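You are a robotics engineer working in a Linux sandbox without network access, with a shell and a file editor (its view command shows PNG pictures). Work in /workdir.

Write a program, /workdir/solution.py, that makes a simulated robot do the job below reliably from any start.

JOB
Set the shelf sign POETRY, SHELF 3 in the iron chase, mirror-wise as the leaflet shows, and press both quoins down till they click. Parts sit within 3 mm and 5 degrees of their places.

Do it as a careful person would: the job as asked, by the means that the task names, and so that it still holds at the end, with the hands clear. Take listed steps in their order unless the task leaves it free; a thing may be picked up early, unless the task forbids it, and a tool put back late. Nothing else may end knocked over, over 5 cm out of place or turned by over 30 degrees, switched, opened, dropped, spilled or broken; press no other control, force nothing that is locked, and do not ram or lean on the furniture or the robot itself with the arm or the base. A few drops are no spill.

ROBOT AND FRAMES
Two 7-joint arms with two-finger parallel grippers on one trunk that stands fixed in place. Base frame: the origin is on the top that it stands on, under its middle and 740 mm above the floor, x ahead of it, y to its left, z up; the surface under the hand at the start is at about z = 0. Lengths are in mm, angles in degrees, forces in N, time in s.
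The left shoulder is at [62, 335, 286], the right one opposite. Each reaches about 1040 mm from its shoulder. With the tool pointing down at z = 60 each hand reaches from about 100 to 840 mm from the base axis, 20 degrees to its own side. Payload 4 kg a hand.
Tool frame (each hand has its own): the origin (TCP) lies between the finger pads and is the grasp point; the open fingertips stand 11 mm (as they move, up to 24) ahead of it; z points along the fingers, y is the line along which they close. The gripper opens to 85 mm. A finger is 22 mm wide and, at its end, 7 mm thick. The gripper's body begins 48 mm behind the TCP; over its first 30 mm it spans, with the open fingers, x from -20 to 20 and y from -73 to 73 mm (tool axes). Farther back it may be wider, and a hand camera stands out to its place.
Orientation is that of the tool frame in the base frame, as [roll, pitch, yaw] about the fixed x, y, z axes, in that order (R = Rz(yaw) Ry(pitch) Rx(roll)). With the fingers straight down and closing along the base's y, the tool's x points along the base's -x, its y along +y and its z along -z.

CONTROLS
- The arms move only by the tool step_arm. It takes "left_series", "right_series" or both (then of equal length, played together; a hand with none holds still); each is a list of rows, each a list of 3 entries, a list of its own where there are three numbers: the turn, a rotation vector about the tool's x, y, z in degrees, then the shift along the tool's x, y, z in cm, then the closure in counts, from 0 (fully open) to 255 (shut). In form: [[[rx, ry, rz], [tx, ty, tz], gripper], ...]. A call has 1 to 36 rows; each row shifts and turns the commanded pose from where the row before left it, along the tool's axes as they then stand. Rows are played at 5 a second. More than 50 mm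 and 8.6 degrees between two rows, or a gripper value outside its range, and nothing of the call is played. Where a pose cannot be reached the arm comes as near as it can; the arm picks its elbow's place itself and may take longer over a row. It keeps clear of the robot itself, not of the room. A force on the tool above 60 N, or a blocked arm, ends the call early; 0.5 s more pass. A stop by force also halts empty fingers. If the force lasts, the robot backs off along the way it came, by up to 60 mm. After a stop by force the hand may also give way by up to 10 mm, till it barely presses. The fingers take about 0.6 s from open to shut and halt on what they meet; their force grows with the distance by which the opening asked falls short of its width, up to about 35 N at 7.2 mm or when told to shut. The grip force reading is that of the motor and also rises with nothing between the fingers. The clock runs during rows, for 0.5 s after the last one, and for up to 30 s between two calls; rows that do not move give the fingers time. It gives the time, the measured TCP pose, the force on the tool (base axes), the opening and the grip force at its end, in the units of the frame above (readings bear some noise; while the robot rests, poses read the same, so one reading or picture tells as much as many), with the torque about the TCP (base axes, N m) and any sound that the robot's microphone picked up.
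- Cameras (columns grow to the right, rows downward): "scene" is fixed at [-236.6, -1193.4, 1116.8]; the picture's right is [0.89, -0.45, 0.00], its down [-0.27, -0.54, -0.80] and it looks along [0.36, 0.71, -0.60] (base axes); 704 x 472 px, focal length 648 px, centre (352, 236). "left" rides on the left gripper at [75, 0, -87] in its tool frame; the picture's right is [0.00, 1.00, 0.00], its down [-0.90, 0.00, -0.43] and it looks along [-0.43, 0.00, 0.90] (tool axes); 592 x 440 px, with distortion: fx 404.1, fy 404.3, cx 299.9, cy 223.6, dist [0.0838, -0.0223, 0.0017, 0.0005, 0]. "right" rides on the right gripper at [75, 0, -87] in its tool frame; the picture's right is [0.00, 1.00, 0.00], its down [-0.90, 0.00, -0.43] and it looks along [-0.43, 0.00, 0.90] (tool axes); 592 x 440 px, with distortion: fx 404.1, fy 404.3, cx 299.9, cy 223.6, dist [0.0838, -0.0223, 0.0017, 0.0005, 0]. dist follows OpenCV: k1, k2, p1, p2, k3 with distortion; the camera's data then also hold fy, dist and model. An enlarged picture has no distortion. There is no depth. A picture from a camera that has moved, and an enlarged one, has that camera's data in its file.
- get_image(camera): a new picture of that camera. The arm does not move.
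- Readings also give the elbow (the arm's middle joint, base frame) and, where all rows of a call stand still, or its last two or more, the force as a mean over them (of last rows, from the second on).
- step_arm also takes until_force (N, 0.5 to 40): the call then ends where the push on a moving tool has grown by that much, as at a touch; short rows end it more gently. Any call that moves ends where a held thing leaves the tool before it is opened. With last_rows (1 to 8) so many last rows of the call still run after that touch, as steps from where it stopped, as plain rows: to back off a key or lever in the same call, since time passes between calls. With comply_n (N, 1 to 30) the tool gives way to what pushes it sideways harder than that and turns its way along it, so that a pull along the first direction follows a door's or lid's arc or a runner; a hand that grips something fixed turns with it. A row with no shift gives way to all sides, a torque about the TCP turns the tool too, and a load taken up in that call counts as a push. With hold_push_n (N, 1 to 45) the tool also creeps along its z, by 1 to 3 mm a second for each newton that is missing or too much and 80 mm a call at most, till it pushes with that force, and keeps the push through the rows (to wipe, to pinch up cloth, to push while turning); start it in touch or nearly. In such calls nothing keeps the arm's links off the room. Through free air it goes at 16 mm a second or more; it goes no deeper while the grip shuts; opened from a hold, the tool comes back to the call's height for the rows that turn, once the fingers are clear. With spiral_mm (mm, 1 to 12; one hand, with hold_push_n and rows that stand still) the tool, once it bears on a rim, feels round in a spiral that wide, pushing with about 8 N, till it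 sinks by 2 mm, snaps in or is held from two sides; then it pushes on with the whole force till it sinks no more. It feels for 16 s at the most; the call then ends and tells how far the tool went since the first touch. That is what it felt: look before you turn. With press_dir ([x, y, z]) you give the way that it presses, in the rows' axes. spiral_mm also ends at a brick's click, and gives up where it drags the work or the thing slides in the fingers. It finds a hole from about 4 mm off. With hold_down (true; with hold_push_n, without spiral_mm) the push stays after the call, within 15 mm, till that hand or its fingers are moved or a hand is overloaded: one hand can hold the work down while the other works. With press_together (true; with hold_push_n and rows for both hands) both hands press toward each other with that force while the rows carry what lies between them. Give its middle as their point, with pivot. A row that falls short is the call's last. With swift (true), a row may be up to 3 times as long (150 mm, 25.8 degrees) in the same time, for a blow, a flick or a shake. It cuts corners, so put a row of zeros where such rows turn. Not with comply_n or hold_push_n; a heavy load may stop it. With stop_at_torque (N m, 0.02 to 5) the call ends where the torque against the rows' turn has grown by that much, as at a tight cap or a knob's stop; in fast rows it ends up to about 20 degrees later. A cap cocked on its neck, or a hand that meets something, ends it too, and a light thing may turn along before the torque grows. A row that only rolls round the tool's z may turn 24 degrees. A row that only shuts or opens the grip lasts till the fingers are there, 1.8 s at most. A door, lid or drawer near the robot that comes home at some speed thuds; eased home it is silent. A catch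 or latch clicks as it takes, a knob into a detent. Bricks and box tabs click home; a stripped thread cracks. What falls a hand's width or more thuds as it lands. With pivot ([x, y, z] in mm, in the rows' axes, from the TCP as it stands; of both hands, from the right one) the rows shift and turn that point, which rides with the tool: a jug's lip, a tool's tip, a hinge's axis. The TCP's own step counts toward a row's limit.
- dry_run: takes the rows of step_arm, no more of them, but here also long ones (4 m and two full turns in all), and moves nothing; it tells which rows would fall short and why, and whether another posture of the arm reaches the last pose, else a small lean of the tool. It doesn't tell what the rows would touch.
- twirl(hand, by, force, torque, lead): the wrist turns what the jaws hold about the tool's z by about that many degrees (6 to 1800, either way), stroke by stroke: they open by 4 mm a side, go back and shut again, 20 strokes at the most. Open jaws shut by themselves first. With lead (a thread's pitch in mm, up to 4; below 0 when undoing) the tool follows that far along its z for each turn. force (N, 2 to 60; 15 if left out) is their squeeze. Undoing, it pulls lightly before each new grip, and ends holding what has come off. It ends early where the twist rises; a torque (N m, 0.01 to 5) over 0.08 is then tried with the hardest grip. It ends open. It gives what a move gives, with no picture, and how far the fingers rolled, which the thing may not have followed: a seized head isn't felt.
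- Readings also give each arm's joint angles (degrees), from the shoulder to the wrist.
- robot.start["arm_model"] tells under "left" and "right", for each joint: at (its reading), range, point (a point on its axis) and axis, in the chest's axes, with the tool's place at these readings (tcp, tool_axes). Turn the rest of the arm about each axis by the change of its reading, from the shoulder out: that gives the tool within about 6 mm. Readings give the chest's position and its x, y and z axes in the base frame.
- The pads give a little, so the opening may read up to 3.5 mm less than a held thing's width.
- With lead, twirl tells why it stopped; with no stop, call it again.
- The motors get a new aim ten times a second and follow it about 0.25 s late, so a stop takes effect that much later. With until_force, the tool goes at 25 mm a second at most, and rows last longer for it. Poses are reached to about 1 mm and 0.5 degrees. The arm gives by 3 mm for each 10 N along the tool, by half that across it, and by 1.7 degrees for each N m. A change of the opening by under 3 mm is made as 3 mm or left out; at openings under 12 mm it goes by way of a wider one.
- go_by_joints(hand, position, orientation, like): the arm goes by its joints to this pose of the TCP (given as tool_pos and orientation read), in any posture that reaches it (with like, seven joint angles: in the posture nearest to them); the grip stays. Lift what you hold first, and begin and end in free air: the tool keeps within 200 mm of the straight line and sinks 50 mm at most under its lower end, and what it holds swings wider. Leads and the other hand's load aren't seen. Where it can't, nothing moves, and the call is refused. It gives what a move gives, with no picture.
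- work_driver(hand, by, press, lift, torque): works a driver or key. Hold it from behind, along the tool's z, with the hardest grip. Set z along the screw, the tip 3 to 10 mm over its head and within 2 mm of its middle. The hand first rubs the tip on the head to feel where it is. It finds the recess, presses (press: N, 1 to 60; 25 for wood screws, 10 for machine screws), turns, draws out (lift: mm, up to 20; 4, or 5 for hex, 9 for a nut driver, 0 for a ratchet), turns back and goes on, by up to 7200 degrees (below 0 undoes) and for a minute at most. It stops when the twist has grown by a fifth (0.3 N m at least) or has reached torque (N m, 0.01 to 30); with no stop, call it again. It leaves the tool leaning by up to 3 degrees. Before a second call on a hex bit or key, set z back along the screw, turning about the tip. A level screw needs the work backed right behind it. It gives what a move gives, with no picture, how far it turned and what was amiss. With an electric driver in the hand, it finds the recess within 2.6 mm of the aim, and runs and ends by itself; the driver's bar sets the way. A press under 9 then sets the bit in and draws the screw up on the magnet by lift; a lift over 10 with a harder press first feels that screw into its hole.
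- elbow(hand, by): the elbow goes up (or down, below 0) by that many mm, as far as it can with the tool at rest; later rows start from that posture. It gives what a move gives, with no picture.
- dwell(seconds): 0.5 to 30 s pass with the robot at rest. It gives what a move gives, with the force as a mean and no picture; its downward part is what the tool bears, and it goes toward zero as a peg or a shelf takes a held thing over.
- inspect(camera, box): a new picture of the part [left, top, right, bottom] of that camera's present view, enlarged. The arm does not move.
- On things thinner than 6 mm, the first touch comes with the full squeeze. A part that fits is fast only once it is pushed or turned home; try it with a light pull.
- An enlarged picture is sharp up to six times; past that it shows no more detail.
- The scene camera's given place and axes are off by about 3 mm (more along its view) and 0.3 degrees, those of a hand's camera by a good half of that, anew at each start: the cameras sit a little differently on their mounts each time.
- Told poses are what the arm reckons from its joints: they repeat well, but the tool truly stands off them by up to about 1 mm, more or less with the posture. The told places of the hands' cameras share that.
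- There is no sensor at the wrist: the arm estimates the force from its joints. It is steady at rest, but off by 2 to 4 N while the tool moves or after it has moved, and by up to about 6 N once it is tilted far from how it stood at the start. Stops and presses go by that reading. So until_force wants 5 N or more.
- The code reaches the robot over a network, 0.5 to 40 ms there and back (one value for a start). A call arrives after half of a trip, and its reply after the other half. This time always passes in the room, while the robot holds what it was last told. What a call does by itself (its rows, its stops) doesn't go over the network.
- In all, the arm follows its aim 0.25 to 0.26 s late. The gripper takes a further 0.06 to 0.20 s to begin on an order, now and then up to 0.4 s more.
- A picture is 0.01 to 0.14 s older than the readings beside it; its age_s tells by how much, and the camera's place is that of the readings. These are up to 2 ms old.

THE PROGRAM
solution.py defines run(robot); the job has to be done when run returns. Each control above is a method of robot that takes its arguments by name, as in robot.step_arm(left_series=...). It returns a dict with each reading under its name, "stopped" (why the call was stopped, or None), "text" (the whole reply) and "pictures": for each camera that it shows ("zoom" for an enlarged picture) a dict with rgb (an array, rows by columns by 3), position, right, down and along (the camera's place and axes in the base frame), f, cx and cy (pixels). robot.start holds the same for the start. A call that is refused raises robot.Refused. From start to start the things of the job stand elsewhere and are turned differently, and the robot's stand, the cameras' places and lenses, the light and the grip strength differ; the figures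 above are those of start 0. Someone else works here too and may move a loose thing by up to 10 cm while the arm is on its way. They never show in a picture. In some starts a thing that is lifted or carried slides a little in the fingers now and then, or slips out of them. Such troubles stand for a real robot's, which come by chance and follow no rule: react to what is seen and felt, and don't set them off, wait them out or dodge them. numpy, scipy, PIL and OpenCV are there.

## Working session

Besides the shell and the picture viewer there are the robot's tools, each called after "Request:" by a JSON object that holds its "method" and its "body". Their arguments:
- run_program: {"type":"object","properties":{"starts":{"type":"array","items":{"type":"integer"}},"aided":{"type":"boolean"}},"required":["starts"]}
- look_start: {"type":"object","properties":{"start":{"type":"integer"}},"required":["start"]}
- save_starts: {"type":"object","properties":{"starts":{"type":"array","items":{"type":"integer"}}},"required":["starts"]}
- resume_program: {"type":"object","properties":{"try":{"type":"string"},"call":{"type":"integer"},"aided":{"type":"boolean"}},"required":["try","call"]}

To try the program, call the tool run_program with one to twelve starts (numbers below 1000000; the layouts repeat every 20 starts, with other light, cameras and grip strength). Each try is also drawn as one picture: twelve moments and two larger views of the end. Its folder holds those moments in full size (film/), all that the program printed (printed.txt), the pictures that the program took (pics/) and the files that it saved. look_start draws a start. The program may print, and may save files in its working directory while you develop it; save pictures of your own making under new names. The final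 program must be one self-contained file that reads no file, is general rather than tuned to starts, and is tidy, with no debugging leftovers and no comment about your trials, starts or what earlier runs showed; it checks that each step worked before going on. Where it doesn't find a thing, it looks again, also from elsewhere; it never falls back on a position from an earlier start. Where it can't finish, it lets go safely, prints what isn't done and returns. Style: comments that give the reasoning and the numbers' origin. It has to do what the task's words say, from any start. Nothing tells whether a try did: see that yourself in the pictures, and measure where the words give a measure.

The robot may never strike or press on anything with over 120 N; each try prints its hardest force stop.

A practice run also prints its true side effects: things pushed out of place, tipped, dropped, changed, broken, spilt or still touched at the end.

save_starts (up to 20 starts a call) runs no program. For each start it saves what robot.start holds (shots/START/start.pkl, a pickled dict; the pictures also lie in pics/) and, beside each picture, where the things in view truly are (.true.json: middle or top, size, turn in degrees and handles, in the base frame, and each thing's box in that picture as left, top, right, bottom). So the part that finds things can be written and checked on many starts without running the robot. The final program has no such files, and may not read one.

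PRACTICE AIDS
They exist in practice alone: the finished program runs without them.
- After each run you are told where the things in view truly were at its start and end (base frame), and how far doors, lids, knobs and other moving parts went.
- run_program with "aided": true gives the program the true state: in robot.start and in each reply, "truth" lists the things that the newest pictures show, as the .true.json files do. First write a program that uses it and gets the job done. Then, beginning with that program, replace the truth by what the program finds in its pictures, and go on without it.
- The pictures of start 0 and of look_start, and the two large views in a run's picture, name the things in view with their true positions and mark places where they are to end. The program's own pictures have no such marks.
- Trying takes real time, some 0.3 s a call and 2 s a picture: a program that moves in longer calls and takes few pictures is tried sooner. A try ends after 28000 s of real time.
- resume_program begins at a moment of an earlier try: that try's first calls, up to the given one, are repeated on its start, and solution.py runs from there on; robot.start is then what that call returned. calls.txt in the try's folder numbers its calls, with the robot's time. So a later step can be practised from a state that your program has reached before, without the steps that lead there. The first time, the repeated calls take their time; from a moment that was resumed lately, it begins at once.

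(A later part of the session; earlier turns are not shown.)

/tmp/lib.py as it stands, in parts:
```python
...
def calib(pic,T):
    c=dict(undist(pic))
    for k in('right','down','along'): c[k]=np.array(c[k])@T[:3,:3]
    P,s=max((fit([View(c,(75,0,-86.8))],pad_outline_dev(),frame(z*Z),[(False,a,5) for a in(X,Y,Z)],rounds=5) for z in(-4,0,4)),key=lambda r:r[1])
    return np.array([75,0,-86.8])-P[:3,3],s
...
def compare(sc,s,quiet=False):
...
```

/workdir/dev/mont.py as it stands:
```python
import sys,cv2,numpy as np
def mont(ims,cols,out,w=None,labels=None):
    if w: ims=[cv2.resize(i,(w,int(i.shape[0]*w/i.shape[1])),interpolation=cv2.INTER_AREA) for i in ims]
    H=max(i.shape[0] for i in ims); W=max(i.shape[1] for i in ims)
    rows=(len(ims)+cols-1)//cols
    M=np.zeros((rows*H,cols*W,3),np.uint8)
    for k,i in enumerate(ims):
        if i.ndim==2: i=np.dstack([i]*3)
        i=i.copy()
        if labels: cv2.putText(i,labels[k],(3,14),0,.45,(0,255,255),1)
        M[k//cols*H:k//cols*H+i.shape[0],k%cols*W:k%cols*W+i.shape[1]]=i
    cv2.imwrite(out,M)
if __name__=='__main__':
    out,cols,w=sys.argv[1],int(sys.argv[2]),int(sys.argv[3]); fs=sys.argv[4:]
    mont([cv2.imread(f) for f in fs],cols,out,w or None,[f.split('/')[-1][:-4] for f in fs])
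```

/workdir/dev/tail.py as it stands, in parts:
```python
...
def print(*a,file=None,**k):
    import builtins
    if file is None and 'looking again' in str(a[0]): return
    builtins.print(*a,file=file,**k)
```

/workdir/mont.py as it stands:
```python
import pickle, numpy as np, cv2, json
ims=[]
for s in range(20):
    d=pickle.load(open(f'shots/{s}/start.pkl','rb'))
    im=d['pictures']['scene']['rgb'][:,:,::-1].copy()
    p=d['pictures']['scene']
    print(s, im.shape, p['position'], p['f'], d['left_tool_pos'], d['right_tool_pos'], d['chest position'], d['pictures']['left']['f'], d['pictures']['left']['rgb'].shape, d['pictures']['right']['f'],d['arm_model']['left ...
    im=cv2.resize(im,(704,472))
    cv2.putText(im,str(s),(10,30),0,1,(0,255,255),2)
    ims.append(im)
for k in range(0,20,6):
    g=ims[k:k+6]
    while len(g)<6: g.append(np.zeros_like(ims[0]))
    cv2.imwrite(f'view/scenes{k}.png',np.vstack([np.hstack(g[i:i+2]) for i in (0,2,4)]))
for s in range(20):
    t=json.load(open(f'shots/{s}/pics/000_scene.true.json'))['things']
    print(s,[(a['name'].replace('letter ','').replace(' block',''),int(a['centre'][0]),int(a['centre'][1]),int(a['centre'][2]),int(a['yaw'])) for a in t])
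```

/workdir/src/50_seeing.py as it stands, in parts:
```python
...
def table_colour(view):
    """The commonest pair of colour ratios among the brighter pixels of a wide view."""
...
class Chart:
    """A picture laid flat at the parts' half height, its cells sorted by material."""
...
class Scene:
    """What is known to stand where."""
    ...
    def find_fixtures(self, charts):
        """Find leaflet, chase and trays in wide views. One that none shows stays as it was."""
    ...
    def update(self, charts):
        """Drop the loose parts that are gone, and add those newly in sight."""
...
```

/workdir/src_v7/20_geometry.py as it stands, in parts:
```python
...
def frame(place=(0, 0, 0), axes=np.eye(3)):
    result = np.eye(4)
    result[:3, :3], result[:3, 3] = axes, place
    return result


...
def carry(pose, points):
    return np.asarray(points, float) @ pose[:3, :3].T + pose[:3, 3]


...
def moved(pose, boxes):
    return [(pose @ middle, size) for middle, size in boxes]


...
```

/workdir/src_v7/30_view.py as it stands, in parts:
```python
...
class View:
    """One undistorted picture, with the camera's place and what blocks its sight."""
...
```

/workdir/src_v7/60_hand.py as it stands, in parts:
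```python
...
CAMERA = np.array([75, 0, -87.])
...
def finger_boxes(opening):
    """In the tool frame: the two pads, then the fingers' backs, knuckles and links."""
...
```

```bash
cd /workdir; cat src/50_seeing.py; cat dev/lib.py; cat dev/t_s.py
```

```text
# ---------------------------------------------------------------------------
# Finding the things in a picture
# ---------------------------------------------------------------------------

def table_colour(view):
    """The commonest pair of colour ratios among the brighter pixels of a wide view."""
    pixels = view.colour.reshape(-1, 3)
    ratios = pixels[pixels[:, 2] > np.median(pixels[:, 2]) - .2, :2]
    counts, *bins = np.histogram2d(*ratios.T, bins=70, range=((-.25, .45), (-.15, .55)))
    peak = np.unravel_index(cv2.GaussianBlur(counts, (0, 0), 1.5).argmax(), counts.shape)
    near = (np.abs(ratios - [edges[k] for edges, k in zip(bins, peak)]) < .04).all(1)
    return np.median(ratios[near], axis=0)


def square_grid(middle, reach, pitch, z):
    steps = np.arange(-reach, reach + pitch / 2, pitch)
    x, y = np.meshgrid(middle[0] + steps, middle[1] + steps)
    return np.dstack([x, y, np.full_like(x, z)])


class Chart:
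    """A picture laid flat at the parts' half height, its cells sorted by material."""

    HEIGHT = 10.

    def __init__(self, view, table, middle, reach, pitch):
        self.view, self.pitch = view, pitch
        self.points = square_grid(middle, reach, pitch, self.HEIGHT)
        self.valid = view.sees(self.points)
        self.inset = pitch * cv2.distanceTransform(np.pad(np.uint8(self.valid), 1),
                                                   cv2.DIST_L2, 3)[1:-1, 1:-1]
        colour = view.colour_at(self.points) - (*table, 0)
        # Lamps and shadows tint the table a little, so the table nearby is the better
        # white point. Where there is none, tray and iron give the brightness: they are
        # 0.75 and 0.55 darker than the table.
        warm, yellow, light = colour[self.valid].T if self.valid.any() else np.zeros((3, 1))
        bare = (np.abs(warm) < .06) & (yellow > -.05) & (yellow < .1)
        if bare.mean() > .25:
            colour -= [np.median(channel[bare]) for channel in (warm, yellow, light)]
        else:
            colour[..., 2] -= np.median(light + np.select([warm > .22, yellow < -.06], [.75, .55]))
        warm, yellow, self.light = colour.transpose(2, 0, 1)
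        # Against the table (red/green, green/blue): grey parts and iron are at about
        # (-.05, -.13), letter blocks (.13, .22), reglets and trays (.35, .22); the
        # limits lie halfway.
        self.taken = np.zeros_like(self.valid)
        red, blue = warm - yellow > .35, warm < -.25
        brown = (warm > .23) & ~red
        other = ~(red | blue | brown)
        grey = other & (yellow < -.06)
        wood = other & ~grey & (warm + yellow > .18)
        self.masks = {'red': red, 'blue': blue, 'brown': brown,
                      'grey': grey, 'wood': wood, 'table': other & ~grey & ~wood}

    def silhouette(self, vertices):
        """The cells that a small convex solid covers in the picture."""
        eye = self.view.eye
        flat = eye + (vertices - eye) * ((eye[2] - self.HEIGHT) / (eye[2] - vertices[:, 2:]))
        hull = cv2.convexHull(np.int32((flat - self.points[0, 0])[:, :2] / self.pitch * 16))
        return cv2.fillConvexPoly(np.zeros(self.valid.shape, np.uint8), hull, 1, shift=4) > 0

    def tidied(self, mask, thinnest, widest_gap=0.):
        mask = np.uint8(mask)
        for operation, mm in ((cv2.MORPH_CLOSE, widest_gap), (cv2.MORPH_OPEN, thinnest)):
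            size = int(mm / self.pitch) | 1
            mask = cv2.morphologyEx(mask, operation,
                                    cv2.getStructuringElement(cv2.MORPH_ELLIPSE, (size, size)))
        return mask > 0

    def blobs(self, mask, least, most, whole=True):
        """The connected patches of this many square mm; with whole, those fully in sight."""
        _, labels, stats, _ = cv2.connectedComponentsWithStats(np.uint8(mask & self.valid))
        cut = set(labels[self.inset < 3]) if whole else ()
        return [labels == k for k, area in enumerate(stats[:, 4] * self.pitch ** 2)
                if k and least < area < most and k not in cut]

    def frame_round(self, mask):
        """The least rectangle round the cells: its frame (x is the long side) and size."""
        middle, size, angle = cv2.minAreaRect(np.float32(self.points[mask][:, :2]))
        return frame((*middle, 0), spin(Z, angle + 90 * (size[1] > size[0]))), sorted(size)[::-1]

    def is_on_the_table(self, patch):
        """False for the table's own rim, and for look-alikes on the floor or other desks."""
        distance = self.pitch * cv2.distanceTransform(np.uint8(~patch), cv2.DIST_L2, 3)
        around = (distance > 5) & (distance < 16) & self.valid
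        return self.masks['table'][around].sum() > .7 * (around & ~self.taken).sum()

    def covered(self, boxes, cells, margin):
        """Which of the cells these boxes cover in the picture."""
        eye = self.view.eye
        ground = eye + (self.points[cells] - eye) * eye[2] / (eye[2] - self.HEIGHT)
        return behind(boxes, eye, ground, margin)

    def set_aside(self, boxes, margin):
        """Leave out the cells of known things."""
        self.taken[self.valid] |= self.covered(boxes, self.valid, margin)
        for mask in self.masks.values():
            mask &= ~self.taken

    def shows(self, box):
        points = corners((box[0], box[1] + 8))
        middle, reach = self.points.mean((0, 1)), np.ptp(self.points[..., 0]) / 2
        return self.view.sees(points).all() and np.abs(points - middle)[:, :2].max() < reach


def filled(mask):
    rims, _ = cv2.findContours(np.uint8(mask), cv2.RETR_EXTERNAL, cv2.CHAIN_APPROX_SIMPLE)
    return cv2.drawContours(np.zeros(mask.shape, np.uint8), rims, -1, 1, cv2.FILLED) > 0


def find_open_boxes(charts, fixture, mask_of):
    """The poses of the chase or of the trays, from whichever chart shows them whole."""
    found = []
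    for chart in charts:
        # The chase covers 30000 square mm and a tray 38000; walls seen aslant add to both.
        for blob in chart.blobs(mask_of(chart), 20000, 50000, whole=False):
            pose, size = chart.frame_round(blob)
            if np.abs(size - fixture.size).max() > 18 or any(
                    fixture.covers(known, pose[:3, 3]) for known in found):
                continue
            # Only the lugs tell one way round from the other. A true fit scores about 0.8.
            pose, score = max((fit([chart.view], fixture.outline, pose @ frame(axes=spin(Z, turn)),
                                   on_table(7, 3)) for turn in (0, 180)), key=lambda r: r[1])
            if score > .45:
                found.append(pose)
    return found


def find_leaflet(charts):
    """The sheet is the large white patch beyond the parts; its near edge is its foot.

    The robot's own white pedestals are nearer, and other desks lie farther to the sides.
    """
    cells = [chart.points[blob] for chart in charts
             for blob in chart.blobs(chart.tidied(chart.masks['grey'] & (chart.light > -.4), 8),
                                     4000, np.inf, whole=False)
             if chart.points[blob][:, 0].min() > 400 and abs(chart.points[blob][:, 1].mean()) < 430]
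    if not cells:
        return None
    cells = np.vstack(cells)
    foot = np.percentile(cells[:, 0], 1)
    ends = np.percentile(cells[cells[:, 0] < foot + 30, 1], (.5, 99.5))
    return fit([chart.view for chart in charts], LEAFLET.outline, frame((foot, ends.mean(), 0)),
               on_table(25, 6), rounds=5)[0]


def at_rest(kind, axes, place, floor):
    return frame((*place[:2], floor + np.abs(axes[2]) @ kind.size / 2), axes)


def laid_flat(kind, pose, floor):
    """The pose of a part that is let go at this one, and settles on its lowest face."""
    return at_rest(kind, squared(pose[:3, :3], Z), pose[:3, 3], floor)


def tell_bevel(view, quoin):
    """The quoin's pose, from an enlarged view: only the bevel tells its foot from its top."""
    poses = [fit([view], quoin.kind.outline, quoin.pose @ frame(axes=spin(X, turn)),
                 on_table(1.5, 2))[0] for turn in (0, 180)]
    return max(poses, key=lambda pose: quoin.kind.outline.contour_score(view, pose))


def recognise_block(chart, blob, material, floor):
    """The kind and pose whose silhouette makes this blob, or None."""
    eye, flat = chart.view.eye, chart.points[blob].mean(0)
    box, (length, width) = chart.frame_round(blob)
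    slender = length > 2.5 * width
    turns = heading(box[:3, 0]) + np.arange(0, 360, 90 if slender else 10)
    candidates = []
    for kind in (kind for kind in KINDS.values() if kind.material == material):
        for rest in kind.rests:
            z = at_rest(kind, rest, flat, floor)[2, 3]
            middle = eye + (flat - eye) * (eye[2] - z) / (eye[2] - flat[2])
            for turn in turns[:len(turns) // 2]:
                pose = frame(middle, spin(Z, turn) @ rest)
                covered = chart.silhouette(carry(pose, kind.vertices))
                candidates.append(((covered & blob).sum() / (covered | blob).sum(), kind, pose))
    candidates.sort(key=lambda c: -c[0])
    # Silhouettes are cheap but coarse: they only choose the few poses whose edges get fitted.
    results = []
    for overlap, kind, start in candidates[:8]:
        if overlap < max(.4, candidates[0][0] - .15):
            break
        for turn in (0, 180) if kind.is_quoin else (0,):
            pose = frame(start[:3, 3], spin(Z, turn) @ start[:3, :3])
            pose, _ = fit([chart.view], kind.outline, pose, on_table(5, 4 if slender else 9))
            # In a near tie, a part more likely lies on its broad face than not.
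            score = kind.outline.contour_score(chart.view, pose)
            results.append((score + .04 * abs(pose[2, 2]) * (not kind.is_quoin), kind, pose))
    score, kind, pose = max(results, key=lambda r: r[0], default=(0, None, None))
    return Part(kind, pose) if score > .45 else None


def read_letter(view, point, floor):
    """The upright letter whose face is near the line of sight to the point, or None."""
    # Cells of 0.6 mm make a stroke 7 wide; the point may be 13 mm (22 cells) off the middle.
    pitch, slack, top = .6, 22, floor + KINDS['O'].size[2]
    middle = view.eye + (point - view.eye) * (view.eye[2] - top) / (view.eye[2] - point[2])
    colour = view.colour_at(square_grid(middle, 60 * pitch, pitch, top))
    # In the red channel both the block and a tray are far lighter than the ink.
    patch = colour[..., 0] + colour[..., 2]
    ink = np.percentile(patch[35:-35, 35:-35], 3)
    patch = np.clip(patch, ink, ink + .7).astype(np.float32)
    blur = max(.7, 1.3 * np.linalg.norm(middle - view.eye) / view.focal / pitch)
    turns = np.arange(0, 360, 6)
    turned = [cv2.warpAffine(patch, cv2.getRotationMatrix2D((60, 60), float(turn), 1), (121, 121))
              for turn in turns]
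    matches = []
    for kind in (KINDS[name] for name in GLYPHS):
        half = np.int32(kind.size[:2] / 2 / pitch)
        template = np.ones(2 * half[::-1] + 1, np.float32)
        cv2.fillPoly(template, [np.int32((line / pitch + half) * 16) for line in kind.glyph], 0,
                     shift=4)
        template = cv2.GaussianBlur(template, (0, 0), blur)
        (left, low), (right, high) = 60 - half - slack, 61 + half + slack
        peaks = [cv2.minMaxLoc(cv2.matchTemplate(image[low:high, left:right], template,
                                                 cv2.TM_CCOEFF_NORMED))[1::2] for image in turned]
        # The best match in each half turn: S and H are nearly the same upside down.
        best = np.argmax([value for value, _ in peaks])
        opposite = (best + len(turns) // 2 + np.arange(-1, 2)) % len(turns)
        for k in (best, max(opposite, key=lambda k: peaks[k][0])):
            axes = spin(Z, turns[k])
            place = middle + axes[:, :2] @ (np.subtract(peaks[k][1], slack) * pitch)
            matches.append((peaks[k][0], kind, at_rest(kind, axes, place, floor)))
    matches.sort(key=lambda m: -m[0])
    results = []
    for likeness, kind, pose in matches[:3]:
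        if likeness > max(.62, matches[0][0] - .12):
            pose, _ = fit([view], kind.outline, pose, on_table(1.5, 5), rounds=3)
            # A true letter's contour scores 0.7 to 0.85, a block on its side 0.55 at most.
            contour = kind.outline.contour_score(view, pose)
            if contour > .6:
                results.append((likeness + 2 * contour, kind, pose))
    return Part(*max(results, key=lambda r: r[0])[1:]) if results else None


class Scene:
    """What is known to stand where."""

    def __init__(self):
        self.chase = self.leaflet = None
        self.trays, self.loose = [], []
        self.forme = []         # the parts that are set, with poses in the chase's frame

    def floor_under(self, point):
        for fixture, pose in [(CHASE, self.chase), *((TRAY, tray) for tray in self.trays)]:
            if pose is not None and fixture.covers(pose, point):
                return fixture.floor
        return 0.

    def forme_boxes(self, but=None):
        return moved(self.chase, [part.box for part in self.forme if part is not but])

    def tall_boxes(self):
        return ROBOT_BOXES + ([] if self.leaflet is None else moved(self.leaflet, LEAFLET.boxes))

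    def obstacles(self, but=None):
        boxes = self.tall_boxes() + [part.box for part in self.loose if part is not but]
        for tray in self.trays:
            boxes += moved(tray, TRAY.boxes)
        if self.chase is not None:
            boxes += moved(self.chase, CHASE.boxes) + self.forme_boxes(but)
        return boxes

    def suspects(self, kind):
        """The parts seen only from afar that might really be of this kind."""
        kinds = [part.kind for part in self.loose + self.forme]
        return [part for part in self.loose if not part.examined and (
            part.kind is LUMP or part.kind.material == kind.material
            and kinds.count(part.kind) > max(1, [slot.kind for slot in SLOTS].count(part.kind)))]

    def find_fixtures(self, charts):
        """Find leaflet, chase and trays in wide views. One that none shows stays as it was."""
        leaflet = find_leaflet(charts)
        self.leaflet = self.leaflet if leaflet is None else leaflet
        for chart in charts:
            chart.set_aside(self.tall_boxes(), 4)
        # What is set in the chase, or lies in a tray, leaves holes in its colour.
        for pose in find_open_boxes(charts, CHASE, lambda chart: chart.tidied(filled(
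                chart.tidied(chart.masks['grey'] & (chart.light < -.25), 4)), 30)):
            # Once parts hide the lugs, the way round that is known is the better guess.
            is_reversed = self.forme and angle_between(pose, self.chase) > 90
            self.chase = pose @ frame(axes=spin(Z, 180 if is_reversed else 0))
        for pose in find_open_boxes(charts, TRAY, lambda chart: chart.tidied(filled(
                chart.masks['brown']), 30)):
            self.trays = [old for old in self.trays if not TRAY.covers(pose, old[:3, 3], 40)]
            self.trays.append(pose)

    def refit_chase(self, view, hiding=(), turns=(0,)):
        """The chase is loose and the arm's error changes with its posture: measure it anew."""
        hiding = [*hiding, *self.forme_boxes(), *(part.box for part in self.loose)]
        pose, score = max((fit([view], CHASE.outline, self.chase @ frame(axes=spin(Z, turn)),
                               on_table(6, 2), hiding) for turn in turns), key=lambda r: r[1])
        # In place it scores about 0.8; slid along itself, two of its sides would still fit.
        if score > .62:
            self.chase = pose
        return score > .62

    def measure(self, view, part, reach):
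        """Measure a set part anew; return False if it isn't near where it was."""
        pose = self.chase @ part.pose
        if view.sees(corners((pose, part.kind.size))[1::2]).mean() < .7:
            return True
        # Neighbours are shrunk, as they only touch the edges that they share with it.
        others = [(middle, size - 3) for middle, size in
                  moved(self.chase, CHASE.boxes[1:]) + self.forme_boxes(but=part)]
        # Only ink keeps a wide search from taking a neighbour's edges for the part's own.
        mm = reach if part.kind.is_letter else 3
        pose, score = fit([view], part.kind.outline, pose, on_table(mm, mm + 1), others)
        if score > .45:
            part.pose = np.linalg.inv(self.chase) @ pose
        return score > .45

    def patches(self, chart):
        """The material and the cells of whatever in the chart may be a loose part."""
        chart.set_aside(self.tall_boxes(), 4)
        masks, in_chase = chart.masks, np.zeros_like(chart.valid)
        if self.chase is not None:
            chart.set_aside(self.forme_boxes(), 1.5)
            in_chase = CHASE.covers(self.chase, chart.points, 4)
        chart.taken |= in_chase
        blocks = dict(red=masks['red'], blue=masks['blue'], brown=masks['brown'].copy(),
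                      grey=masks['grey'] & (chart.light > np.where(in_chase, -.25, -.7)))
        for tray in self.trays:
            chart.taken |= TRAY.covers(tray, chart.points, 4)
            blocks['brown'] &= ~TRAY.covers(tray, chart.points, 4)
        # The smallest face is a quad's end, 204 square mm; a long reglet shows up to 3500.
        for material, mask in blocks.items():
            for blob in chart.blobs(chart.tidied(mask, 7, 4), 170, 5000):
                yield material, blob
        # Letters may touch, so theirs are not blobs but the spots where wood is densest.
        # Ink is darker than a tray, or much darker than all that lies round it.
        dip = cv2.morphologyEx(chart.light, cv2.MORPH_BLACKHAT,
                               np.ones((int(30 / chart.pitch) | 1,) * 2))
        ink = (masks['grey'] | masks['table']) & ((chart.light < -.85) | (dip > .55)) & ~in_chase
        wood = chart.tidied(masks['wood'] | ink, 8, 5) & chart.valid
        size = int(21 / chart.pitch)
        density = cv2.GaussianBlur(cv2.blur(np.float32(wood), (size, size)), (0, 0), size / 6)
        while density.max() > .5:
            cell = np.unravel_index(density.argmax(), density.shape)
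            distance = np.linalg.norm(chart.points - chart.points[cell], axis=2)
            near = wood & (distance < 24)
            whole = chart.inset[near].min() > 3
            density[distance < (20 if whole else 35)] = 0
            if whole and masks['wood'][near].mean() > .15:
                yield 'wood', near

    def update(self, charts):
        """Drop the loose parts that are gone, and add those newly in sight."""
        def stays(part):
            views = [chart.view for chart in charts if chart.shows(part.box)]
            if not views:
                return True
            if part.kind is LUMP:
                return False
            return fit(views, part.kind.outline, part.pose, on_table(3, 4), rounds=3)[1] > .5

        def slant(sighting):
            chart, _, patch = sighting
            ray = chart.points[patch].mean(0) - chart.view.eye
            return np.hypot(*ray[:2]) / -ray[2]

        self.loose = [part for part in self.loose if stays(part)]
        unknown = []
        # A part is taken from the view that looks most steeply down on it.
        sightings = [(chart, *patch) for chart in charts for patch in self.patches(chart)]
        for chart, material, patch in sorted(sightings, key=slant):
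            middle = chart.points[patch].mean(0)
            floor = self.floor_under(middle)
            known = chart.covered([part.box for part in self.loose], patch, 4)
            if known.mean() > .6 or not (floor or chart.is_on_the_table(patch)):
                continue
            part = (read_letter(chart.view, middle, floor) if material == 'wood'
                    else recognise_block(chart, patch, material, floor))
            if part is None:
                unknown.append(Part(LUMP, at_rest(LUMP, np.eye(3), middle, floor)))
            elif clearance([part.box], [other.box for other in self.loose]) > -4:
                self.loose.append(part)
        for lump in unknown:
            if clearance([lump.box], [other.box for other in self.loose]) > -12:
                self.loose.append(lump)
import glob,pickle,json,sys,time
for f in sorted(glob.glob('/workdir/src/*.py')): exec(compile(open(f).read(),f,'exec'))
np.set_printoptions(suppress=True,precision=2,linewidth=200)
from mont import mont
def undist(c):
    if 'dist' not in c: return c
    K=np.array([[c['f'],0,c['cx']-.5],[0,c['fy'],c['cy']-.5],[0,0,1]]); K2=K.copy(); K2[1,1]=c['f']
    d=dict(c); d['rgb']=cv2.undistort(np.ascontiguousarray(c['rgb']),K,np.array(c['dist']),None,K2); del d['dist']; return d
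def tool(r,h): return frame(r[h+'_tool_pos'],Rotation.from_euler('xyz',r[h+'_orientation'],degrees=True).as_matrix())
def draw(rgb,view,outline,pose,k=1,blockers=(),im=None,col=(0,255,0)):
    if im is None: im=cv2.resize(np.ascontiguousarray(rgb[:,:,::-1]),None,fx=k,fy=k,interpolation=cv2.INTER_CUBIC)
    p,n,i=outline.shown(view,pose,blockers)
    for u in view.project(p): cv2.circle(im,tuple(np.rint(((u+.5)*k-.5)*16).astype(int)),10,col,-1,cv2.LINE_AA,4)
    return im
def pad_outline_dev():
    yi,yo,zt,zb,x=44.3,49.6,7.8,-26.3,11
    E=[]
    for s in(1,-1):
        q=[(x,s*yi,zb),(x,s*yi,zt-2),(x,s*yo,zt-2),(x,s*yo,zb)]
        E+=[(q[0],q[1],X,X,False),(q[2],q[3],X,X,False)]+[(q[3],q[0],X,X,False)]*3+[((x,s*yi,zt),(x,s*yo,zt),X,X,False)]*2
    return Outline(E,1.)
def calib(pic,T):
    c=dict(undist(pic))
    for k in('right','down','along'): c[k]=np.array(c[k])@T[:3,:3]
    P,s=max((fit([View(c,(75,0,-86.8))],pad_outline_dev(),frame(z*Z),[(False,a,5) for a in(X,Y,Z)],rounds=5) for z in(-4,0,4)),key=lambda r:r[1])
    return np.array([75,0,-86.8])-P[:3,3],s
def truth(n):
    T={}
    for f in glob.glob(f'/workdir/shots/{n%20}/pics/*.true.json'):
        for t in json.load(open(f))['things']: T[(t['name'],tuple(t['centre']))]=t
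    return list(T.values())
def kname(n):
    if n.startswith('letter'): return n.split()[1].upper()
    return {'narrow quad':'quad','word space block':'word space','figure three block':'3'}.get(n,n)
NEED=sorted(list('POETRYSHELF3AN')+['quad','quad','word space','long reglet','long reglet','short reglet','red quoin','blue quoin'])
def compare(sc,s,quiet=False):
    import collections
    got=collections.Counter(p.kind.name for p in sc.loose); need=collections.Counter(NEED); msg=[]; E=[]
    for t in truth(s):
        n=kname(t['name'])
        if n=='iron chase':
            msg.append('chase %s %.1f'%((sc.chase[:2,3]-t['centre'][:2]).round(1),wrapped(heading(sc.chase[:3,0])-t['yaw'])) if sc.chase is not None else 'NO CHASE'); continue
        c=[p for p in sc.loose if p.kind.name==n and np.linalg.norm(p.place[:2]-t['centre'][:2])<12]
        if not c: msg.append(f'MISS {n} {t["centre"]}'); continue
        p=c[0]; e=p.place-t['centre']; a=min(angle_between(p.pose,frame(axes=spin(Z,t['yaw'])@q)) for q in p.kind.alike); E.append((np.linalg.norm(e[:2]),min(a,abs(180-a),abs(90-a))))
        if np.linalg.norm(e)>3 or a>5: msg.append(f'{n} {e.round(1)} {a:.0f}')
    print(s,'missing',dict(need-got),'extra',[(p.kind.name,p.place[:2].round().tolist()) for p in sc.loose if p.kind.name in (got-need)],'trays',len(sc.trays),'leaf',None if sc.leaflet is None else (sc.leaflet[:2,3].round().tolist(),float(round(heading(sc.leaflet[:3,0]),1))),'err',np.mean(E,0),np.max(E,0),msg)
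import sys; sys.path.insert(0,'/workdir/dev')
from vv import *
class R:
    start={f'{h}_{k}':v for h in('left','right') for k,v in (('tool_pos',[0,0,0]),('orientation',[0,0,0]),('joint angles',[0]*7))}
    class Refused(Exception): pass
    @staticmethod
    def dry_run(**k): return {'text':'every row is in reach'}
def state(run,call=None):
    fs=sorted(glob.glob(f'/workdir/runs/{run}/s/*.pkl'),key=lambda f:int(f.split('/')[-1][:-4]))
    f=fs[-1] if call is None else f'/workdir/runs/{run}/s/{call}.pkl'
    d=pickle.load(open(f,'rb')); sc=scene_of(d['scene'])
    for p,x in zip(sc.loose,d['scene']['fallen']): p.has_fallen=x
    hands=[Hand(R,n) for n in('left','right')]
    for h,x in zip(hands,d['hands']): h.aim,h.counts,h.parked,h.eye,h.table=x
    return sc,Planner(sc,hands,lambda h:0),f
if __name__=='__main__':
  for run in sys.argv[1:]:
    sc,pl,f=state(*run.split(':')); p=[p for p in sc.loose if p.has_fallen][0]; obs=sc.obstacles(but=p); slot=SLOTS[len(sc.forme)]
    t=time.time(); print(f,p.kind.name,p.place,'picks',[len(list(pl.picks(p,pl.shifting_grips(p),obs,g))) for g in(3,1)],'spots',len(pl.free_spots(p,obs)),time.time()-t)
    t=time.time(); m=pl.plan(p,slot); print(m and (m.hand.name,m.pick[:3,3],yaw_and_tilt(m.pick),m.put[:3,3]),time.time()-t)
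    t=time.time(); print(pl.best_shove(p),time.time()-t)
```

```bash
cd /workdir; cat src/60_hand.py; cat src/30_view.py
```

```text
# ---------------------------------------------------------------------------
# The hands. Their fingers always close along a level line, so a pose is a place,
# a yaw (the way to the camera's side) and a tilt about that line.
# ---------------------------------------------------------------------------

SHOULDER = np.array([62., 335, 286])    # the left one
WRIST = 310.                            # behind the TCP, from the arm model
STRETCH = (255, 715)                    # wrist to shoulder: the elbow's range, less 20
TWIST = 160                             # yaw against the arm's plane: the last joint's range
CAMERA = np.array([75, 0, -87.])
WIDE_OPEN = 85.
PAD_WIDTH, PAD_THICKNESS = 22., 7.5
# The gripper's scale, as the robot reads it: (opening, counts).
COUNTS = ((0, 255), (8.4, 230), (18, 200), (35, 150), (52.2, 100), (68.4, 50), (85, 0))


class Mishap(Exception):
    """A step went otherwise than meant; looking again may put it right."""


class Stuck(Exception):
    """There is no way on."""


def pointing(place, yaw, tilt=0.):
    return frame(place, spin(Z, yaw) @ np.diag([1, -1, -1]) @ spin(Y, tilt))


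def yaw_and_tilt(pose):
    return heading(pose[:3, 1]) + 90, np.degrees(np.arctan2(pose[2, 0], -pose[2, 2]))


def tip_ahead(opening):
    """The fingers swing on 57 mm links: 11 mm ahead of the TCP when open, 24 when shut."""
    return np.sqrt(57.1 ** 2 - (opening / 2 - 6) ** 2) - 32.85


def finger_boxes(opening):
    """In the tool frame: the two pads, then the fingers' backs, knuckles and links."""
    tip, inner = tip_ahead(opening), opening / 2
    links = np.interp(opening, (0, WIDE_OPEN), (50, 33))
    return [box_between((-x, side * inner, tip - start), (x, side * (inner + thick), tip - end))
            for x, thick, start, end in ((PAD_WIDTH / 2, PAD_THICKNESS, 0, 37), (7.5, 13.5, 6, 37),
                                         (14, 32, 36, 55), (20, links, 55, 72))
            for side in (-1, 1)]


def hand_boxes(opening):
    """The fingers, then the body, palm, wrist, and the camera with its bracket."""
    body = np.interp(opening, (0, WIDE_OPEN), (63, 73))
    return finger_boxes(opening) + [
        box_between((-20, -body, -85), (20, body, tip_ahead(opening) - 72)),
        box_between((-38, -43, -150), (38, 43, -72)),
        box_between((-47, -47, -WRIST), (47, 47, -150)),
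        box_between((0, -48, -185), (75, 48, -140)),
        box_between(CAMERA - 20, CAMERA + 20)]


def in_sight(points):
    """Which points of the tool frame the camera shows, past the open fingers.

    It looks 25.5 degrees off the tool's z. The limits leave 16 px at the picture's edges.
    """
    x, y, z = np.moveaxis((points - CAMERA) @ spin(Y, -25.5), -1, 0)
    return ((np.abs(x) < .5 * z) & (np.abs(y) < .69 * z)
            & ~behind(finger_boxes(WIDE_OPEN), CAMERA, points, 3))


def pad_outline():
    """The light strips on the wide open pads. Their short ends count more: they fix x."""
    edges = []
    for side in (-1, 1):
        def edge(y0, z0, y1, z1):
            return [((11, side * y0, z0), (11, side * y1, z1), X, X, False)]
        edges += edge(44.3, -26.3, 44.3, 5.8) + edge(49.6, -26.3, 49.6, 5.8)
        edges += 3 * edge(44.3, -26.3, 49.6, -26.3) + 2 * edge(44.3, 7.8, 49.6, 7.8)
    return Outline(edges, 1)


class Hand:
    STILL = [[0, 0, 0], [0, 0, 0]]

    def __init__(self, robot, name):
        self.robot, self.name, self.readings = robot, name, robot.start
        self.side = 1 if name == 'left' else -1
        self.shoulder = SHOULDER * (1, self.side, 1)
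        self.aim = self.pose        # rows are steps from the commanded pose, so it is tracked
        self.counts = 0
        self.parked = self.heard_click = False
        self.eye = CAMERA           # the camera's place in the tool frame
        self.table = None           # the table's colour as this camera renders it

    def read(self, what):
        return self.readings[f'{self.name}_{what}']

    @property
    def pose(self):
        axes = Rotation.from_euler('xyz', self.read('orientation'), degrees=True).as_matrix()
        return frame(self.read('tool_pos'), axes)

    # -- looking

    def picture(self, box=(0, 0, 592, 440)):
        """Enlarged pictures come without distortion, even those of the whole view."""
        return self.robot.inspect(camera=self.name, box=list(box))['pictures']['zoom']

    def view(self, zoom_on=None):
        pose = self.pose
        fingers = moved(pose, finger_boxes(self.read('opening')))
        view = View(self.picture(), carry(pose, self.eye), fingers)
        if zoom_on is None:
            return view
        pixels = view.project(corners(zoom_on))
        low, high = pixels.min(0) - 25, pixels.max(0) + 25
        box = np.clip([*low, *high], (0, 0, 60, 60), (532, 380, 592, 440))
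        return View(self.picture(box.tolist()), view.eye, fingers)

    def calibrate(self):
        """The camera sits up to 5 mm off its given place; the open pads show by how much."""
        picture = dict(self.picture())
        self.table = table_colour(View(picture, CAMERA))
        for axis in ('right', 'down', 'along'):
            picture[axis] = np.array(picture[axis]) @ self.pose[:3, :3]
        pads, score = max((fit([View(picture, CAMERA)], pad_outline(), frame(z * Z),
                               [(False, axis, 5) for axis in (X, Y, Z)], rounds=5)
                           for z in (-4, 0, 4)), key=lambda result: result[1])
        if score > .6:
            self.eye = CAMERA - pads[:3, 3]

    # -- planning ways. In polar terms round the shoulder a way neither cuts in too near
    # it nor winds the last joint past its end.

    def polar(self, pose, twist_near=0.):
        out = pose[:3, 3] - self.shoulder
        yaw, tilt = yaw_and_tilt(pose)
        twist = twist_near + wrapped(yaw - heading(out) - twist_near)
        return np.array([np.hypot(*out[:2]), heading(out), pose[2, 3], twist, tilt])

    def from_polar(self, radius, azimuth, z, twist, tilt):
        place = self.shoulder * (X + Y) + spin(Z, azimuth) @ (radius, 0, z)
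        return pointing(place, azimuth + twist, tilt)

    @property
    def twist(self):
        """The last joint tells which way round the hand is wound."""
        return self.polar(self.aim, -self.side * self.read('joint angles')[6])[3]

    def strain(self, pose):
        """A rough price for holding this pose; infinite where it is plainly out of reach."""
        wrist = carry(pose, -WRIST * Z) - self.shoulder
        stretch, twist = np.linalg.norm(wrist), abs(self.polar(pose)[3])
        if not STRETCH[0] < stretch < STRETCH[1] or np.hypot(*wrist[:2]) < 200 or twist > TWIST:
            return np.inf
        return max(0, abs(stretch - 480) - 150) / 8 + max(0, twist - 110) / 8

    def route(self, start, goal, obstacles, boxes, twist=0.):
        """Poses from start to goal that keep the boxes (tool frame) clear, or None."""
        ends = self.polar(start, twist), self.polar(goal)
        # No gap is asked on the way that the two ends don't have themselves.
        most = min(clearance(moved(end, boxes), obstacles) for end in (start, goal)) - 1
        detours = [[]] + [[(min(end[0], radius) if radius < 450 else radius, end[1],
                            max(end[2], height), end[3], 0) for end in ends]
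                          for height in (0, 160, 300) for radius in (380, 450, 300)]
        for gap, detour in itertools.product((min(most, 10), min(most, 5)), detours):
            stops, poses = np.array([ends[0], *detour, ends[1]]), []
            for a, b in zip(stops, stops[1:]):
                steps = 1 + int(np.abs((b - a) / (40, 5, 40, 14, 7)).max())
                poses += [self.from_polar(*(a + (b - a) * (k + 1) / steps)) for k in range(steps)]
            stretches = [np.linalg.norm(carry(pose, -WRIST * Z) - self.shoulder) for pose in poses]
            if (STRETCH[0] - 10 < min(stretches) and max(stretches) < STRETCH[1] + 10
                    and all(clearance(moved(pose, boxes), obstacles) >= gap for pose in poses)):
                return poses[:-1] + [goal]
        return None

    def rows(self, poses, mm=45., degrees=8.):
        """The rows from the present aim through the poses; 50 mm and 8.6 degrees are allowed."""
        rows, here = [], self.aim
        for pose in poses:
            turn = Rotation.from_matrix(here[:3, :3].T @ pose[:3, :3]).as_rotvec(degrees=True)
            shift = pose[:3, 3] - here[:3, 3]
            count = 1 + int(max(np.linalg.norm(shift) / mm, np.linalg.norm(turn) / degrees))
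            axes = here[:3, :3]
            for _ in range(count):
                rows.append([(turn / count).tolist(), (shift @ axes / count / 10).tolist(),
                             self.counts])
                axes = axes @ spin(turn / count, 1)
            here = pose
        return rows

    def can_follow(self, *legs):
        """The robot's own word on joint limits and on keeping clear of itself."""
        some = [pose for leg in legs for pose in leg[::-1][::1 + len(leg) // 14][::-1]]
        try:
            reply = self.robot.dry_run(**{f'{self.name}_series': self.rows(some, 1e4, 170)})
        except self.robot.Refused:
            return False
        return 'every row is in reach' in reply['text']

    # -- moving

    def play(self, rows, **options):
        """Play rows, 36 a call; return why they were stopped, if they were."""
        for first in range(0, len(rows), 36):
            try:
                self.readings = self.robot.step_arm(
                    **{f'{self.name}_series': rows[first:first + 36]}, **options)
            except self.robot.Refused as refusal:
                self.aim = self.pose
                return str(refusal)
            self.heard_click |= any(sound in str(self.readings.get('heard'))
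                                    for sound in ('snap', 'click'))
            if self.readings['stopped']:
                self.aim = self.pose
                return self.readings['stopped']
        return None

    def move(self, poses, mm=45., **options):
        """Go through the poses; return what kept the hand from the last one, if anything."""
        self.parked = False
        stopped = self.play(self.rows(poses, mm), **options)
        if stopped:
            return stopped
        self.aim, pose = poses[-1], self.pose
        # Under the forces used here the arm gives by 4 mm and 2 degrees at most.
        if np.linalg.norm((pose - self.aim)[:3, 3]) > 8 or angle_between(pose, self.aim) > 4:
            self.aim = pose
            return 'it fell short'
        return None

    def go(self, poses, mm=45., **options):
        """Move through free air."""
        stopped = self.move(poses, mm, **options)
        if stopped:
            raise Mishap(f'the {self.name} hand stopped: {stopped}')
        # Friction leaves the arm up to 1 mm off its aim at random, while a stop leaves
        # the tracked aim off for good. Taking a part of each miss sorts out the two.
        turn = Rotation.from_matrix(self.pose[:3, :3] @ self.aim[:3, :3].T).as_rotvec(degrees=True)
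        self.aim = frame(.7 * self.aim[:3, 3] + .3 * self.pose[:3, 3],
                         spin(turn, .3) @ self.aim[:3, :3])

    def lift_off(self):
        """Rise from a held push, which leaves the commanded pose up to 25 mm too low."""
        self.play(self.rows([shifted(self.aim, 55 * Z)]))
        self.aim = self.pose

    @property
    def is_contorted(self):
        """Rows let the elbow drift, at worst till the upper arm leans back over the shoulder."""
        joints = self.read('joint angles')
        return joints[1] < 0 or abs(joints[2]) > 90

    def swing_to(self, pose):
        """Go by joints, high in the air, into the plain posture with the elbow up."""
        _, azimuth, _, twist, _ = self.polar(pose)
        try:
            self.readings = self.robot.go_by_joints(
                hand=self.name, position=pose[:3, 3].tolist(),
                orientation=Rotation.from_matrix(pose[:3, :3]).as_euler('xyz', True).tolist(),
                like=[-self.side * azimuth, 25, 0, 90, 0, 80, -self.side * twist])
        except self.robot.Refused as refusal:
            raise Mishap(f'the {self.name} hand could not swing over: {refusal}') from None
        self.aim, self.parked = self.pose, False

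    def grips(self, width):
        """The pads give, so the opening may read up to 3.5 mm less than the width."""
        return -3.5 < self.read('opening') - width < 2.5

    def set_opening(self, opening, now=True):
        """Without now, the fingers go there during the next move."""
        self.counts = int(round(np.interp(opening, *zip(*COUNTS))))
        if now:
            self.play([[*self.STILL, self.counts]])


# ---------------------------------------------------------------------------
# Pictures, and fitting a model's edges to them
# ---------------------------------------------------------------------------

EDGE_STEP = .03     # slope per pixel that scores 0.5; grain makes about a fifth of it


class View:
    """One undistorted picture, with the camera's place and what blocks its sight."""

    def __init__(self, picture, eye, blockers=()):
        self.eye, self.blockers = np.array(eye, float), list(blockers)
        self.axes = np.array([picture['right'], picture['down'], picture['along']], float)
        self.focal = picture['f']
        self.centre = np.array([picture['cx'], picture['cy']]) - .5
        # Logarithms turn light and exposure into offsets, so that the two colour
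        # ratios show the material and hardly the shadows. The 8 tames dark grain.
        smooth = cv2.GaussianBlur(np.asarray(picture['rgb'], np.float32), (0, 0), .9)
        red, green, blue = cv2.split(np.log(smooth + 8))
        self.colour = cv2.merge([red - green, green - blue, green])
        # A step in the ratios counts double: shadows make steps in brightness only.
        weighted = self.colour * np.float32([2, 2, 1])
        self.slopes = [cv2.Sobel(weighted, cv2.CV_32F, 1 - k, k, scale=1 / 8) for k in (0, 1)]

    def project(self, points):
        local = (points - self.eye) @ self.axes.T
        return self.centre + self.focal * local[..., :2] / np.maximum(local[..., 2:], 1)

    def sees(self, points, blockers=(), margin=1.):
        pixels = self.project(points)
        inside = (pixels > 2) & (pixels < np.array(self.colour.shape[1::-1]) - 3)
        return inside.all(-1) & ~behind(self.blockers + list(blockers), self.eye, points, margin)

    @staticmethod
    def sample(image, pixels):
        return cv2.remap(image, pixels.astype(np.float32), None, cv2.INTER_LINEAR,
                         borderMode=cv2.BORDER_REPLICATE)

    def colour_at(self, points):
        return self.sample(self.colour, self.project(points))

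    def edge_strength(self, pixels, normals, inked):
        """0..1 for the step across the normals; an inked edge has to get lighter."""
        across = sum(self.sample(slope, pixels) * normals[:, None, k, None]
                     for k, slope in enumerate(self.slopes))
        step = np.where(inked[:, None], np.maximum(across[..., 2], 0) / 2,
                        np.linalg.norm(across, axis=2))
        return step / (step + EDGE_STEP)


class Outline:
    """Points along a model's edges, each with the normals of the two faces there."""

    def __init__(self, edges, spacing, least=1):
        rows = []
        for start, end, face, other_face, inked in edges:
            start, end = np.array(start, float), np.array(end, float)
            length = np.linalg.norm(end - start)
            count = max(1 if inked else least, round(length / spacing))
            rows += [(start + (end - start) * (k + .5) / count, (end - start) / length,
                      (face, other_face), inked) for k in range(count)]
        self.points, self.along, self.faces, self.inked = map(np.array, zip(*rows))

    def shown(self, view, pose, blockers=(), contour=False):
        """The points in sight: where they are, their normals in the picture, their ink.

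        With contour, only the ink's edges and those against the background count.
        """
        points = carry(pose, self.points)
        sight = (view.eye - points) @ pose[:3, :3]
        sight /= np.linalg.norm(sight, axis=1, keepdims=True)
        facing = (self.faces @ sight[:, :, None])[..., 0] > .03
        keep = facing.any(1) & view.sees(points, blockers)
        if contour:
            keep &= self.inked | ~facing.all(1)
        points = points[keep]
        along = view.project(points + self.along[keep] @ pose[:3, :3].T) - view.project(points)
        along /= np.linalg.norm(along, axis=1, keepdims=True) + 1e-9
        return points, along[:, ::-1] * (-1, 1), self.inked[keep]

    def contour_score(self, view, pose, blockers=()):
        """How well the contour fits. Unlike inner edges it shows in any light."""
        points, normals, inked = self.shown(view, pose, blockers, contour=True)
        if len(points) < 8:
            return 0.
        return view.edge_strength(view.project(points)[:, None], normals, inked).mean()


def ring(points, z, face=Z, inked=False):
    """The edges of a closed polygon at height z."""
    return [((*a, z), (*b, z), face, face, inked)
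            for a, b in zip(points, [*points[1:], points[0]])]


def rectangle(width, length):
    return [(x * width / 2, y * length / 2) for x, y in ((-1, -1), (1, -1), (1, 1), (-1, 1))]


def solid_edges(vertices):
    """The edges of the convex solid with these corners."""
    hull = ConvexHull(vertices)
    normals = hull.equations[:, :3]
    return [(*vertices[np.intersect1d(hull.simplices[i], hull.simplices[j])],
             normals[i], normals[j], False)
            for i, neighbours in enumerate(hull.neighbors) for j in neighbours
            if i < j and normals[i] @ normals[j] < .999]


def on_table(mm, degrees):
    """The freedoms of a thing at rest: (is it a turn, axis, how far to search)."""
    return [(False, X, mm), (False, Y, mm), (True, Z, degrees)]


def fit(views, outline, pose, freedoms, blockers=(), rounds=4):
    """The pose near this one that lays the outline on edges, and its score (0..1).

    Each round reads the edge strength along every point's normal once and then
    scores a whole grid of poses by table look-up. The readings are widened to the
    grid's pitch, so that no edge is stepped over; the next grid is a third as wide.
    """
    def nudge(amounts):
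        result = pose.copy()
        for (turns, axis, _), amount in zip(freedoms, amounts):
            if turns:
                result[:3, :3] = spin(axis, amount) @ result[:3, :3]
            else:
                result[:3, 3] += axis * amount
        return result

    reach = np.array([freedom[2] for freedom in freedoms], float)
    grid = np.array(list(itertools.product(np.linspace(-1, 1, 9), repeat=len(reach))))
    score = 0.
    for _ in range(rounds):
        total, count = np.zeros(len(grid)), 0
        probes = [nudge(amounts) @ np.linalg.inv(pose) for amounts in np.diag(reach) / 10]
        for view in views:
            points, normals, inked = outline.shown(view, pose, blockers)
            if len(points) < 8:
                continue
            pixels = view.project(points)
            rates = np.array([((view.project(carry(probe, points)) - pixels) * normals).sum(1)
                              for probe in probes]) * 10
            widest = np.abs(rates).sum(0)
            pitch = np.clip(widest.max() / 60, .1, 1)
            half = int(widest.max() / pitch) + 2
            offsets = np.arange(-half, half + 1) * pitch
            strength = view.edge_strength(pixels[:, None] + offsets[:, None] * normals[:, None],
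                                          normals, inked)
            strength = maximum_filter1d(strength, 2 * int(widest.mean() / 10 / pitch) + 1)
            columns = np.rint(grid @ rates / pitch).astype(int) + half
            total += strength[np.arange(len(points)), columns].sum(1)
            count += len(points)
        if not count:
            return pose, 0.
        # The slight pull to the middle leaves alone what the edges in sight don't fix.
        best = np.argmax(total / count - .004 * (grid ** 2).sum(1) * reach[0] / freedoms[0][2])
        pose, score = nudge(grid[best] * reach), total[best] / count
        reach /= 3
    return pose, score
```

View /workdir/runs/040_start203/film.png

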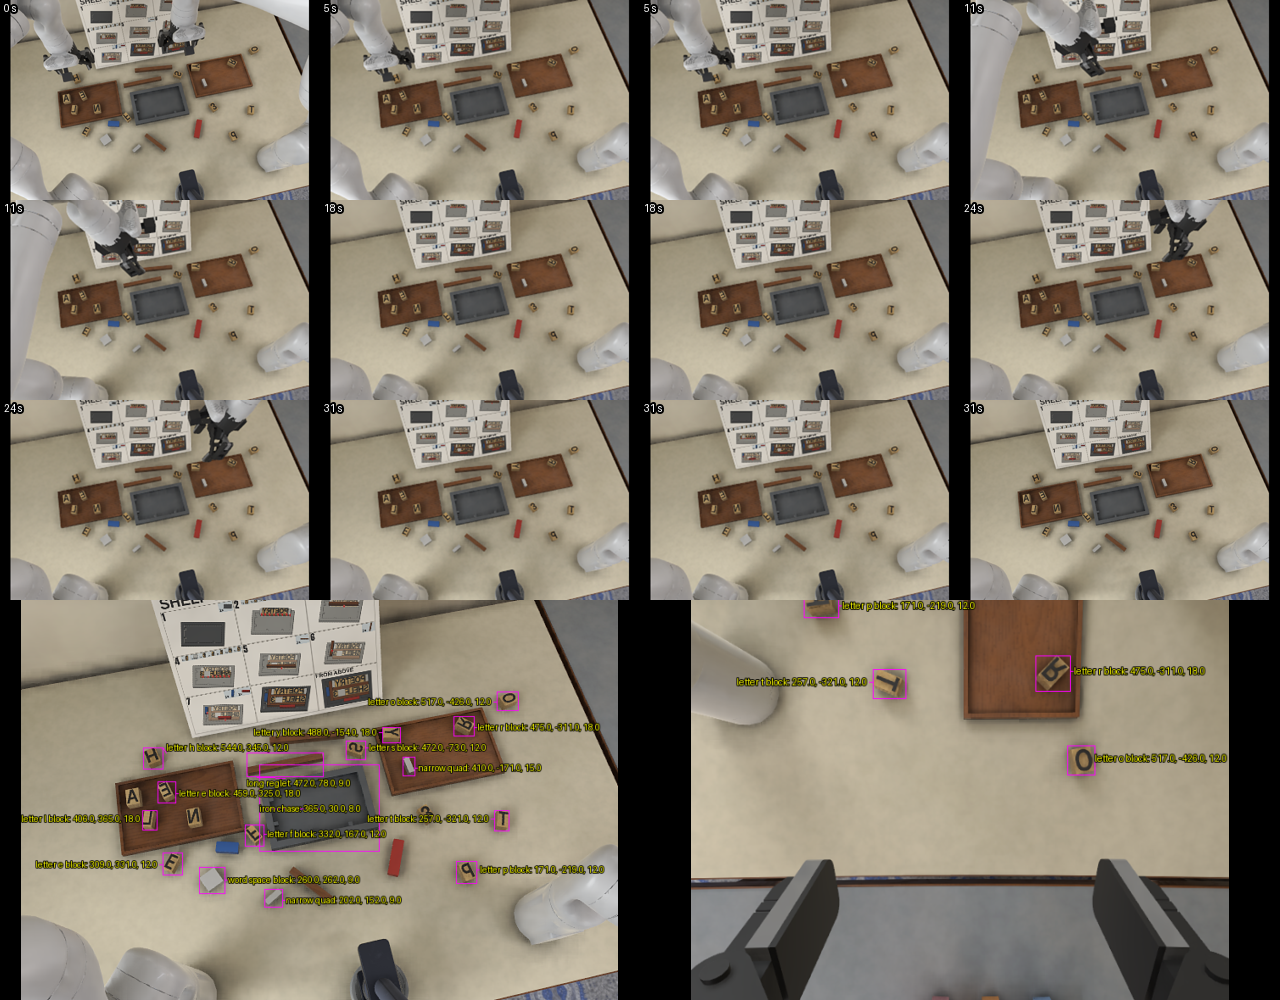

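```bash
cd /workdir; cat > dev/t_203.py <<'EOF'
import sys; sys.path.insert(0,'/workdir/dev')
from lib import *
import faulthandler, resource
from PIL import Image
faulthandler.dump_traceback_later(120, exit=True)
run=sys.argv[1]
fs=sorted(glob.glob(f'/workdir/runs/{run}/pics/*_zoom.json'))[:10]
def load(f):
    c=json.load(open(f)); c['rgb']=np.array(Image.open(f[:-5]+'.png').convert('RGB')); return c
def toolpose(c):
    A=np.array([c['right'],c['down'],c['along']]).T
    a=np.radians(25.5); B=np.array([[0,1,0],[-np.cos(a),0,-np.sin(a)],[-np.sin(a),0,np.cos(a)]]).T
    R=Rotation.from_matrix(A@B.T).as_matrix()
    return frame(np.array(c['position'])-R@CAMERA,R)
charts=[]
for h in (fs[:5],fs[5:]):
    c=load(h[0]); T=toolpose(c); table=table_colour(View(c,CAMERA)); eye,s=calib(c,T); print(eye,s,table)
    for f in h[1:]:
        c=load(f); T=toolpose(c)
        v=View(c,carry(T,eye),moved(T,finger_boxes(85.)))
        charts.append(Chart(v,table,v.eye,.8*v.eye[2],1.25))
sc=Scene(); t=time.time()
sc.find_fixtures(charts); print('fix',time.time()-t, resource.getrusage(0).ru_maxrss/1e3); t=time.time()
sc.update(charts); print('upd',time.time()-t, resource.getrusage(0).ru_maxrss/1e3)
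compare(sc,int(run.split('start')[1]))
EOF
python3 dev/t_203.py 040_start203; free -m; nproc
```

```text
[ 76.44   0.74 -87.23] 0.8633532864812372 [0.05 0.13]
[ 76.28  -0.82 -88.71] 0.8556658496554662 [0.06 0.12]
fix 1.3290820121765137 463.244
upd 9.465869426727295 485.208
203 missing {} extra [] trays 2 leaf ([576.0, 50.0], 0.1) err [1.43 1.11] [2.06 2.75] ['chase [-1.8  2. ] 0.0']
               total        used        free      shared  buff/cache   available
Mem:            3984         366        3476          13         369        3617
Swap:              0           0           0
2
```

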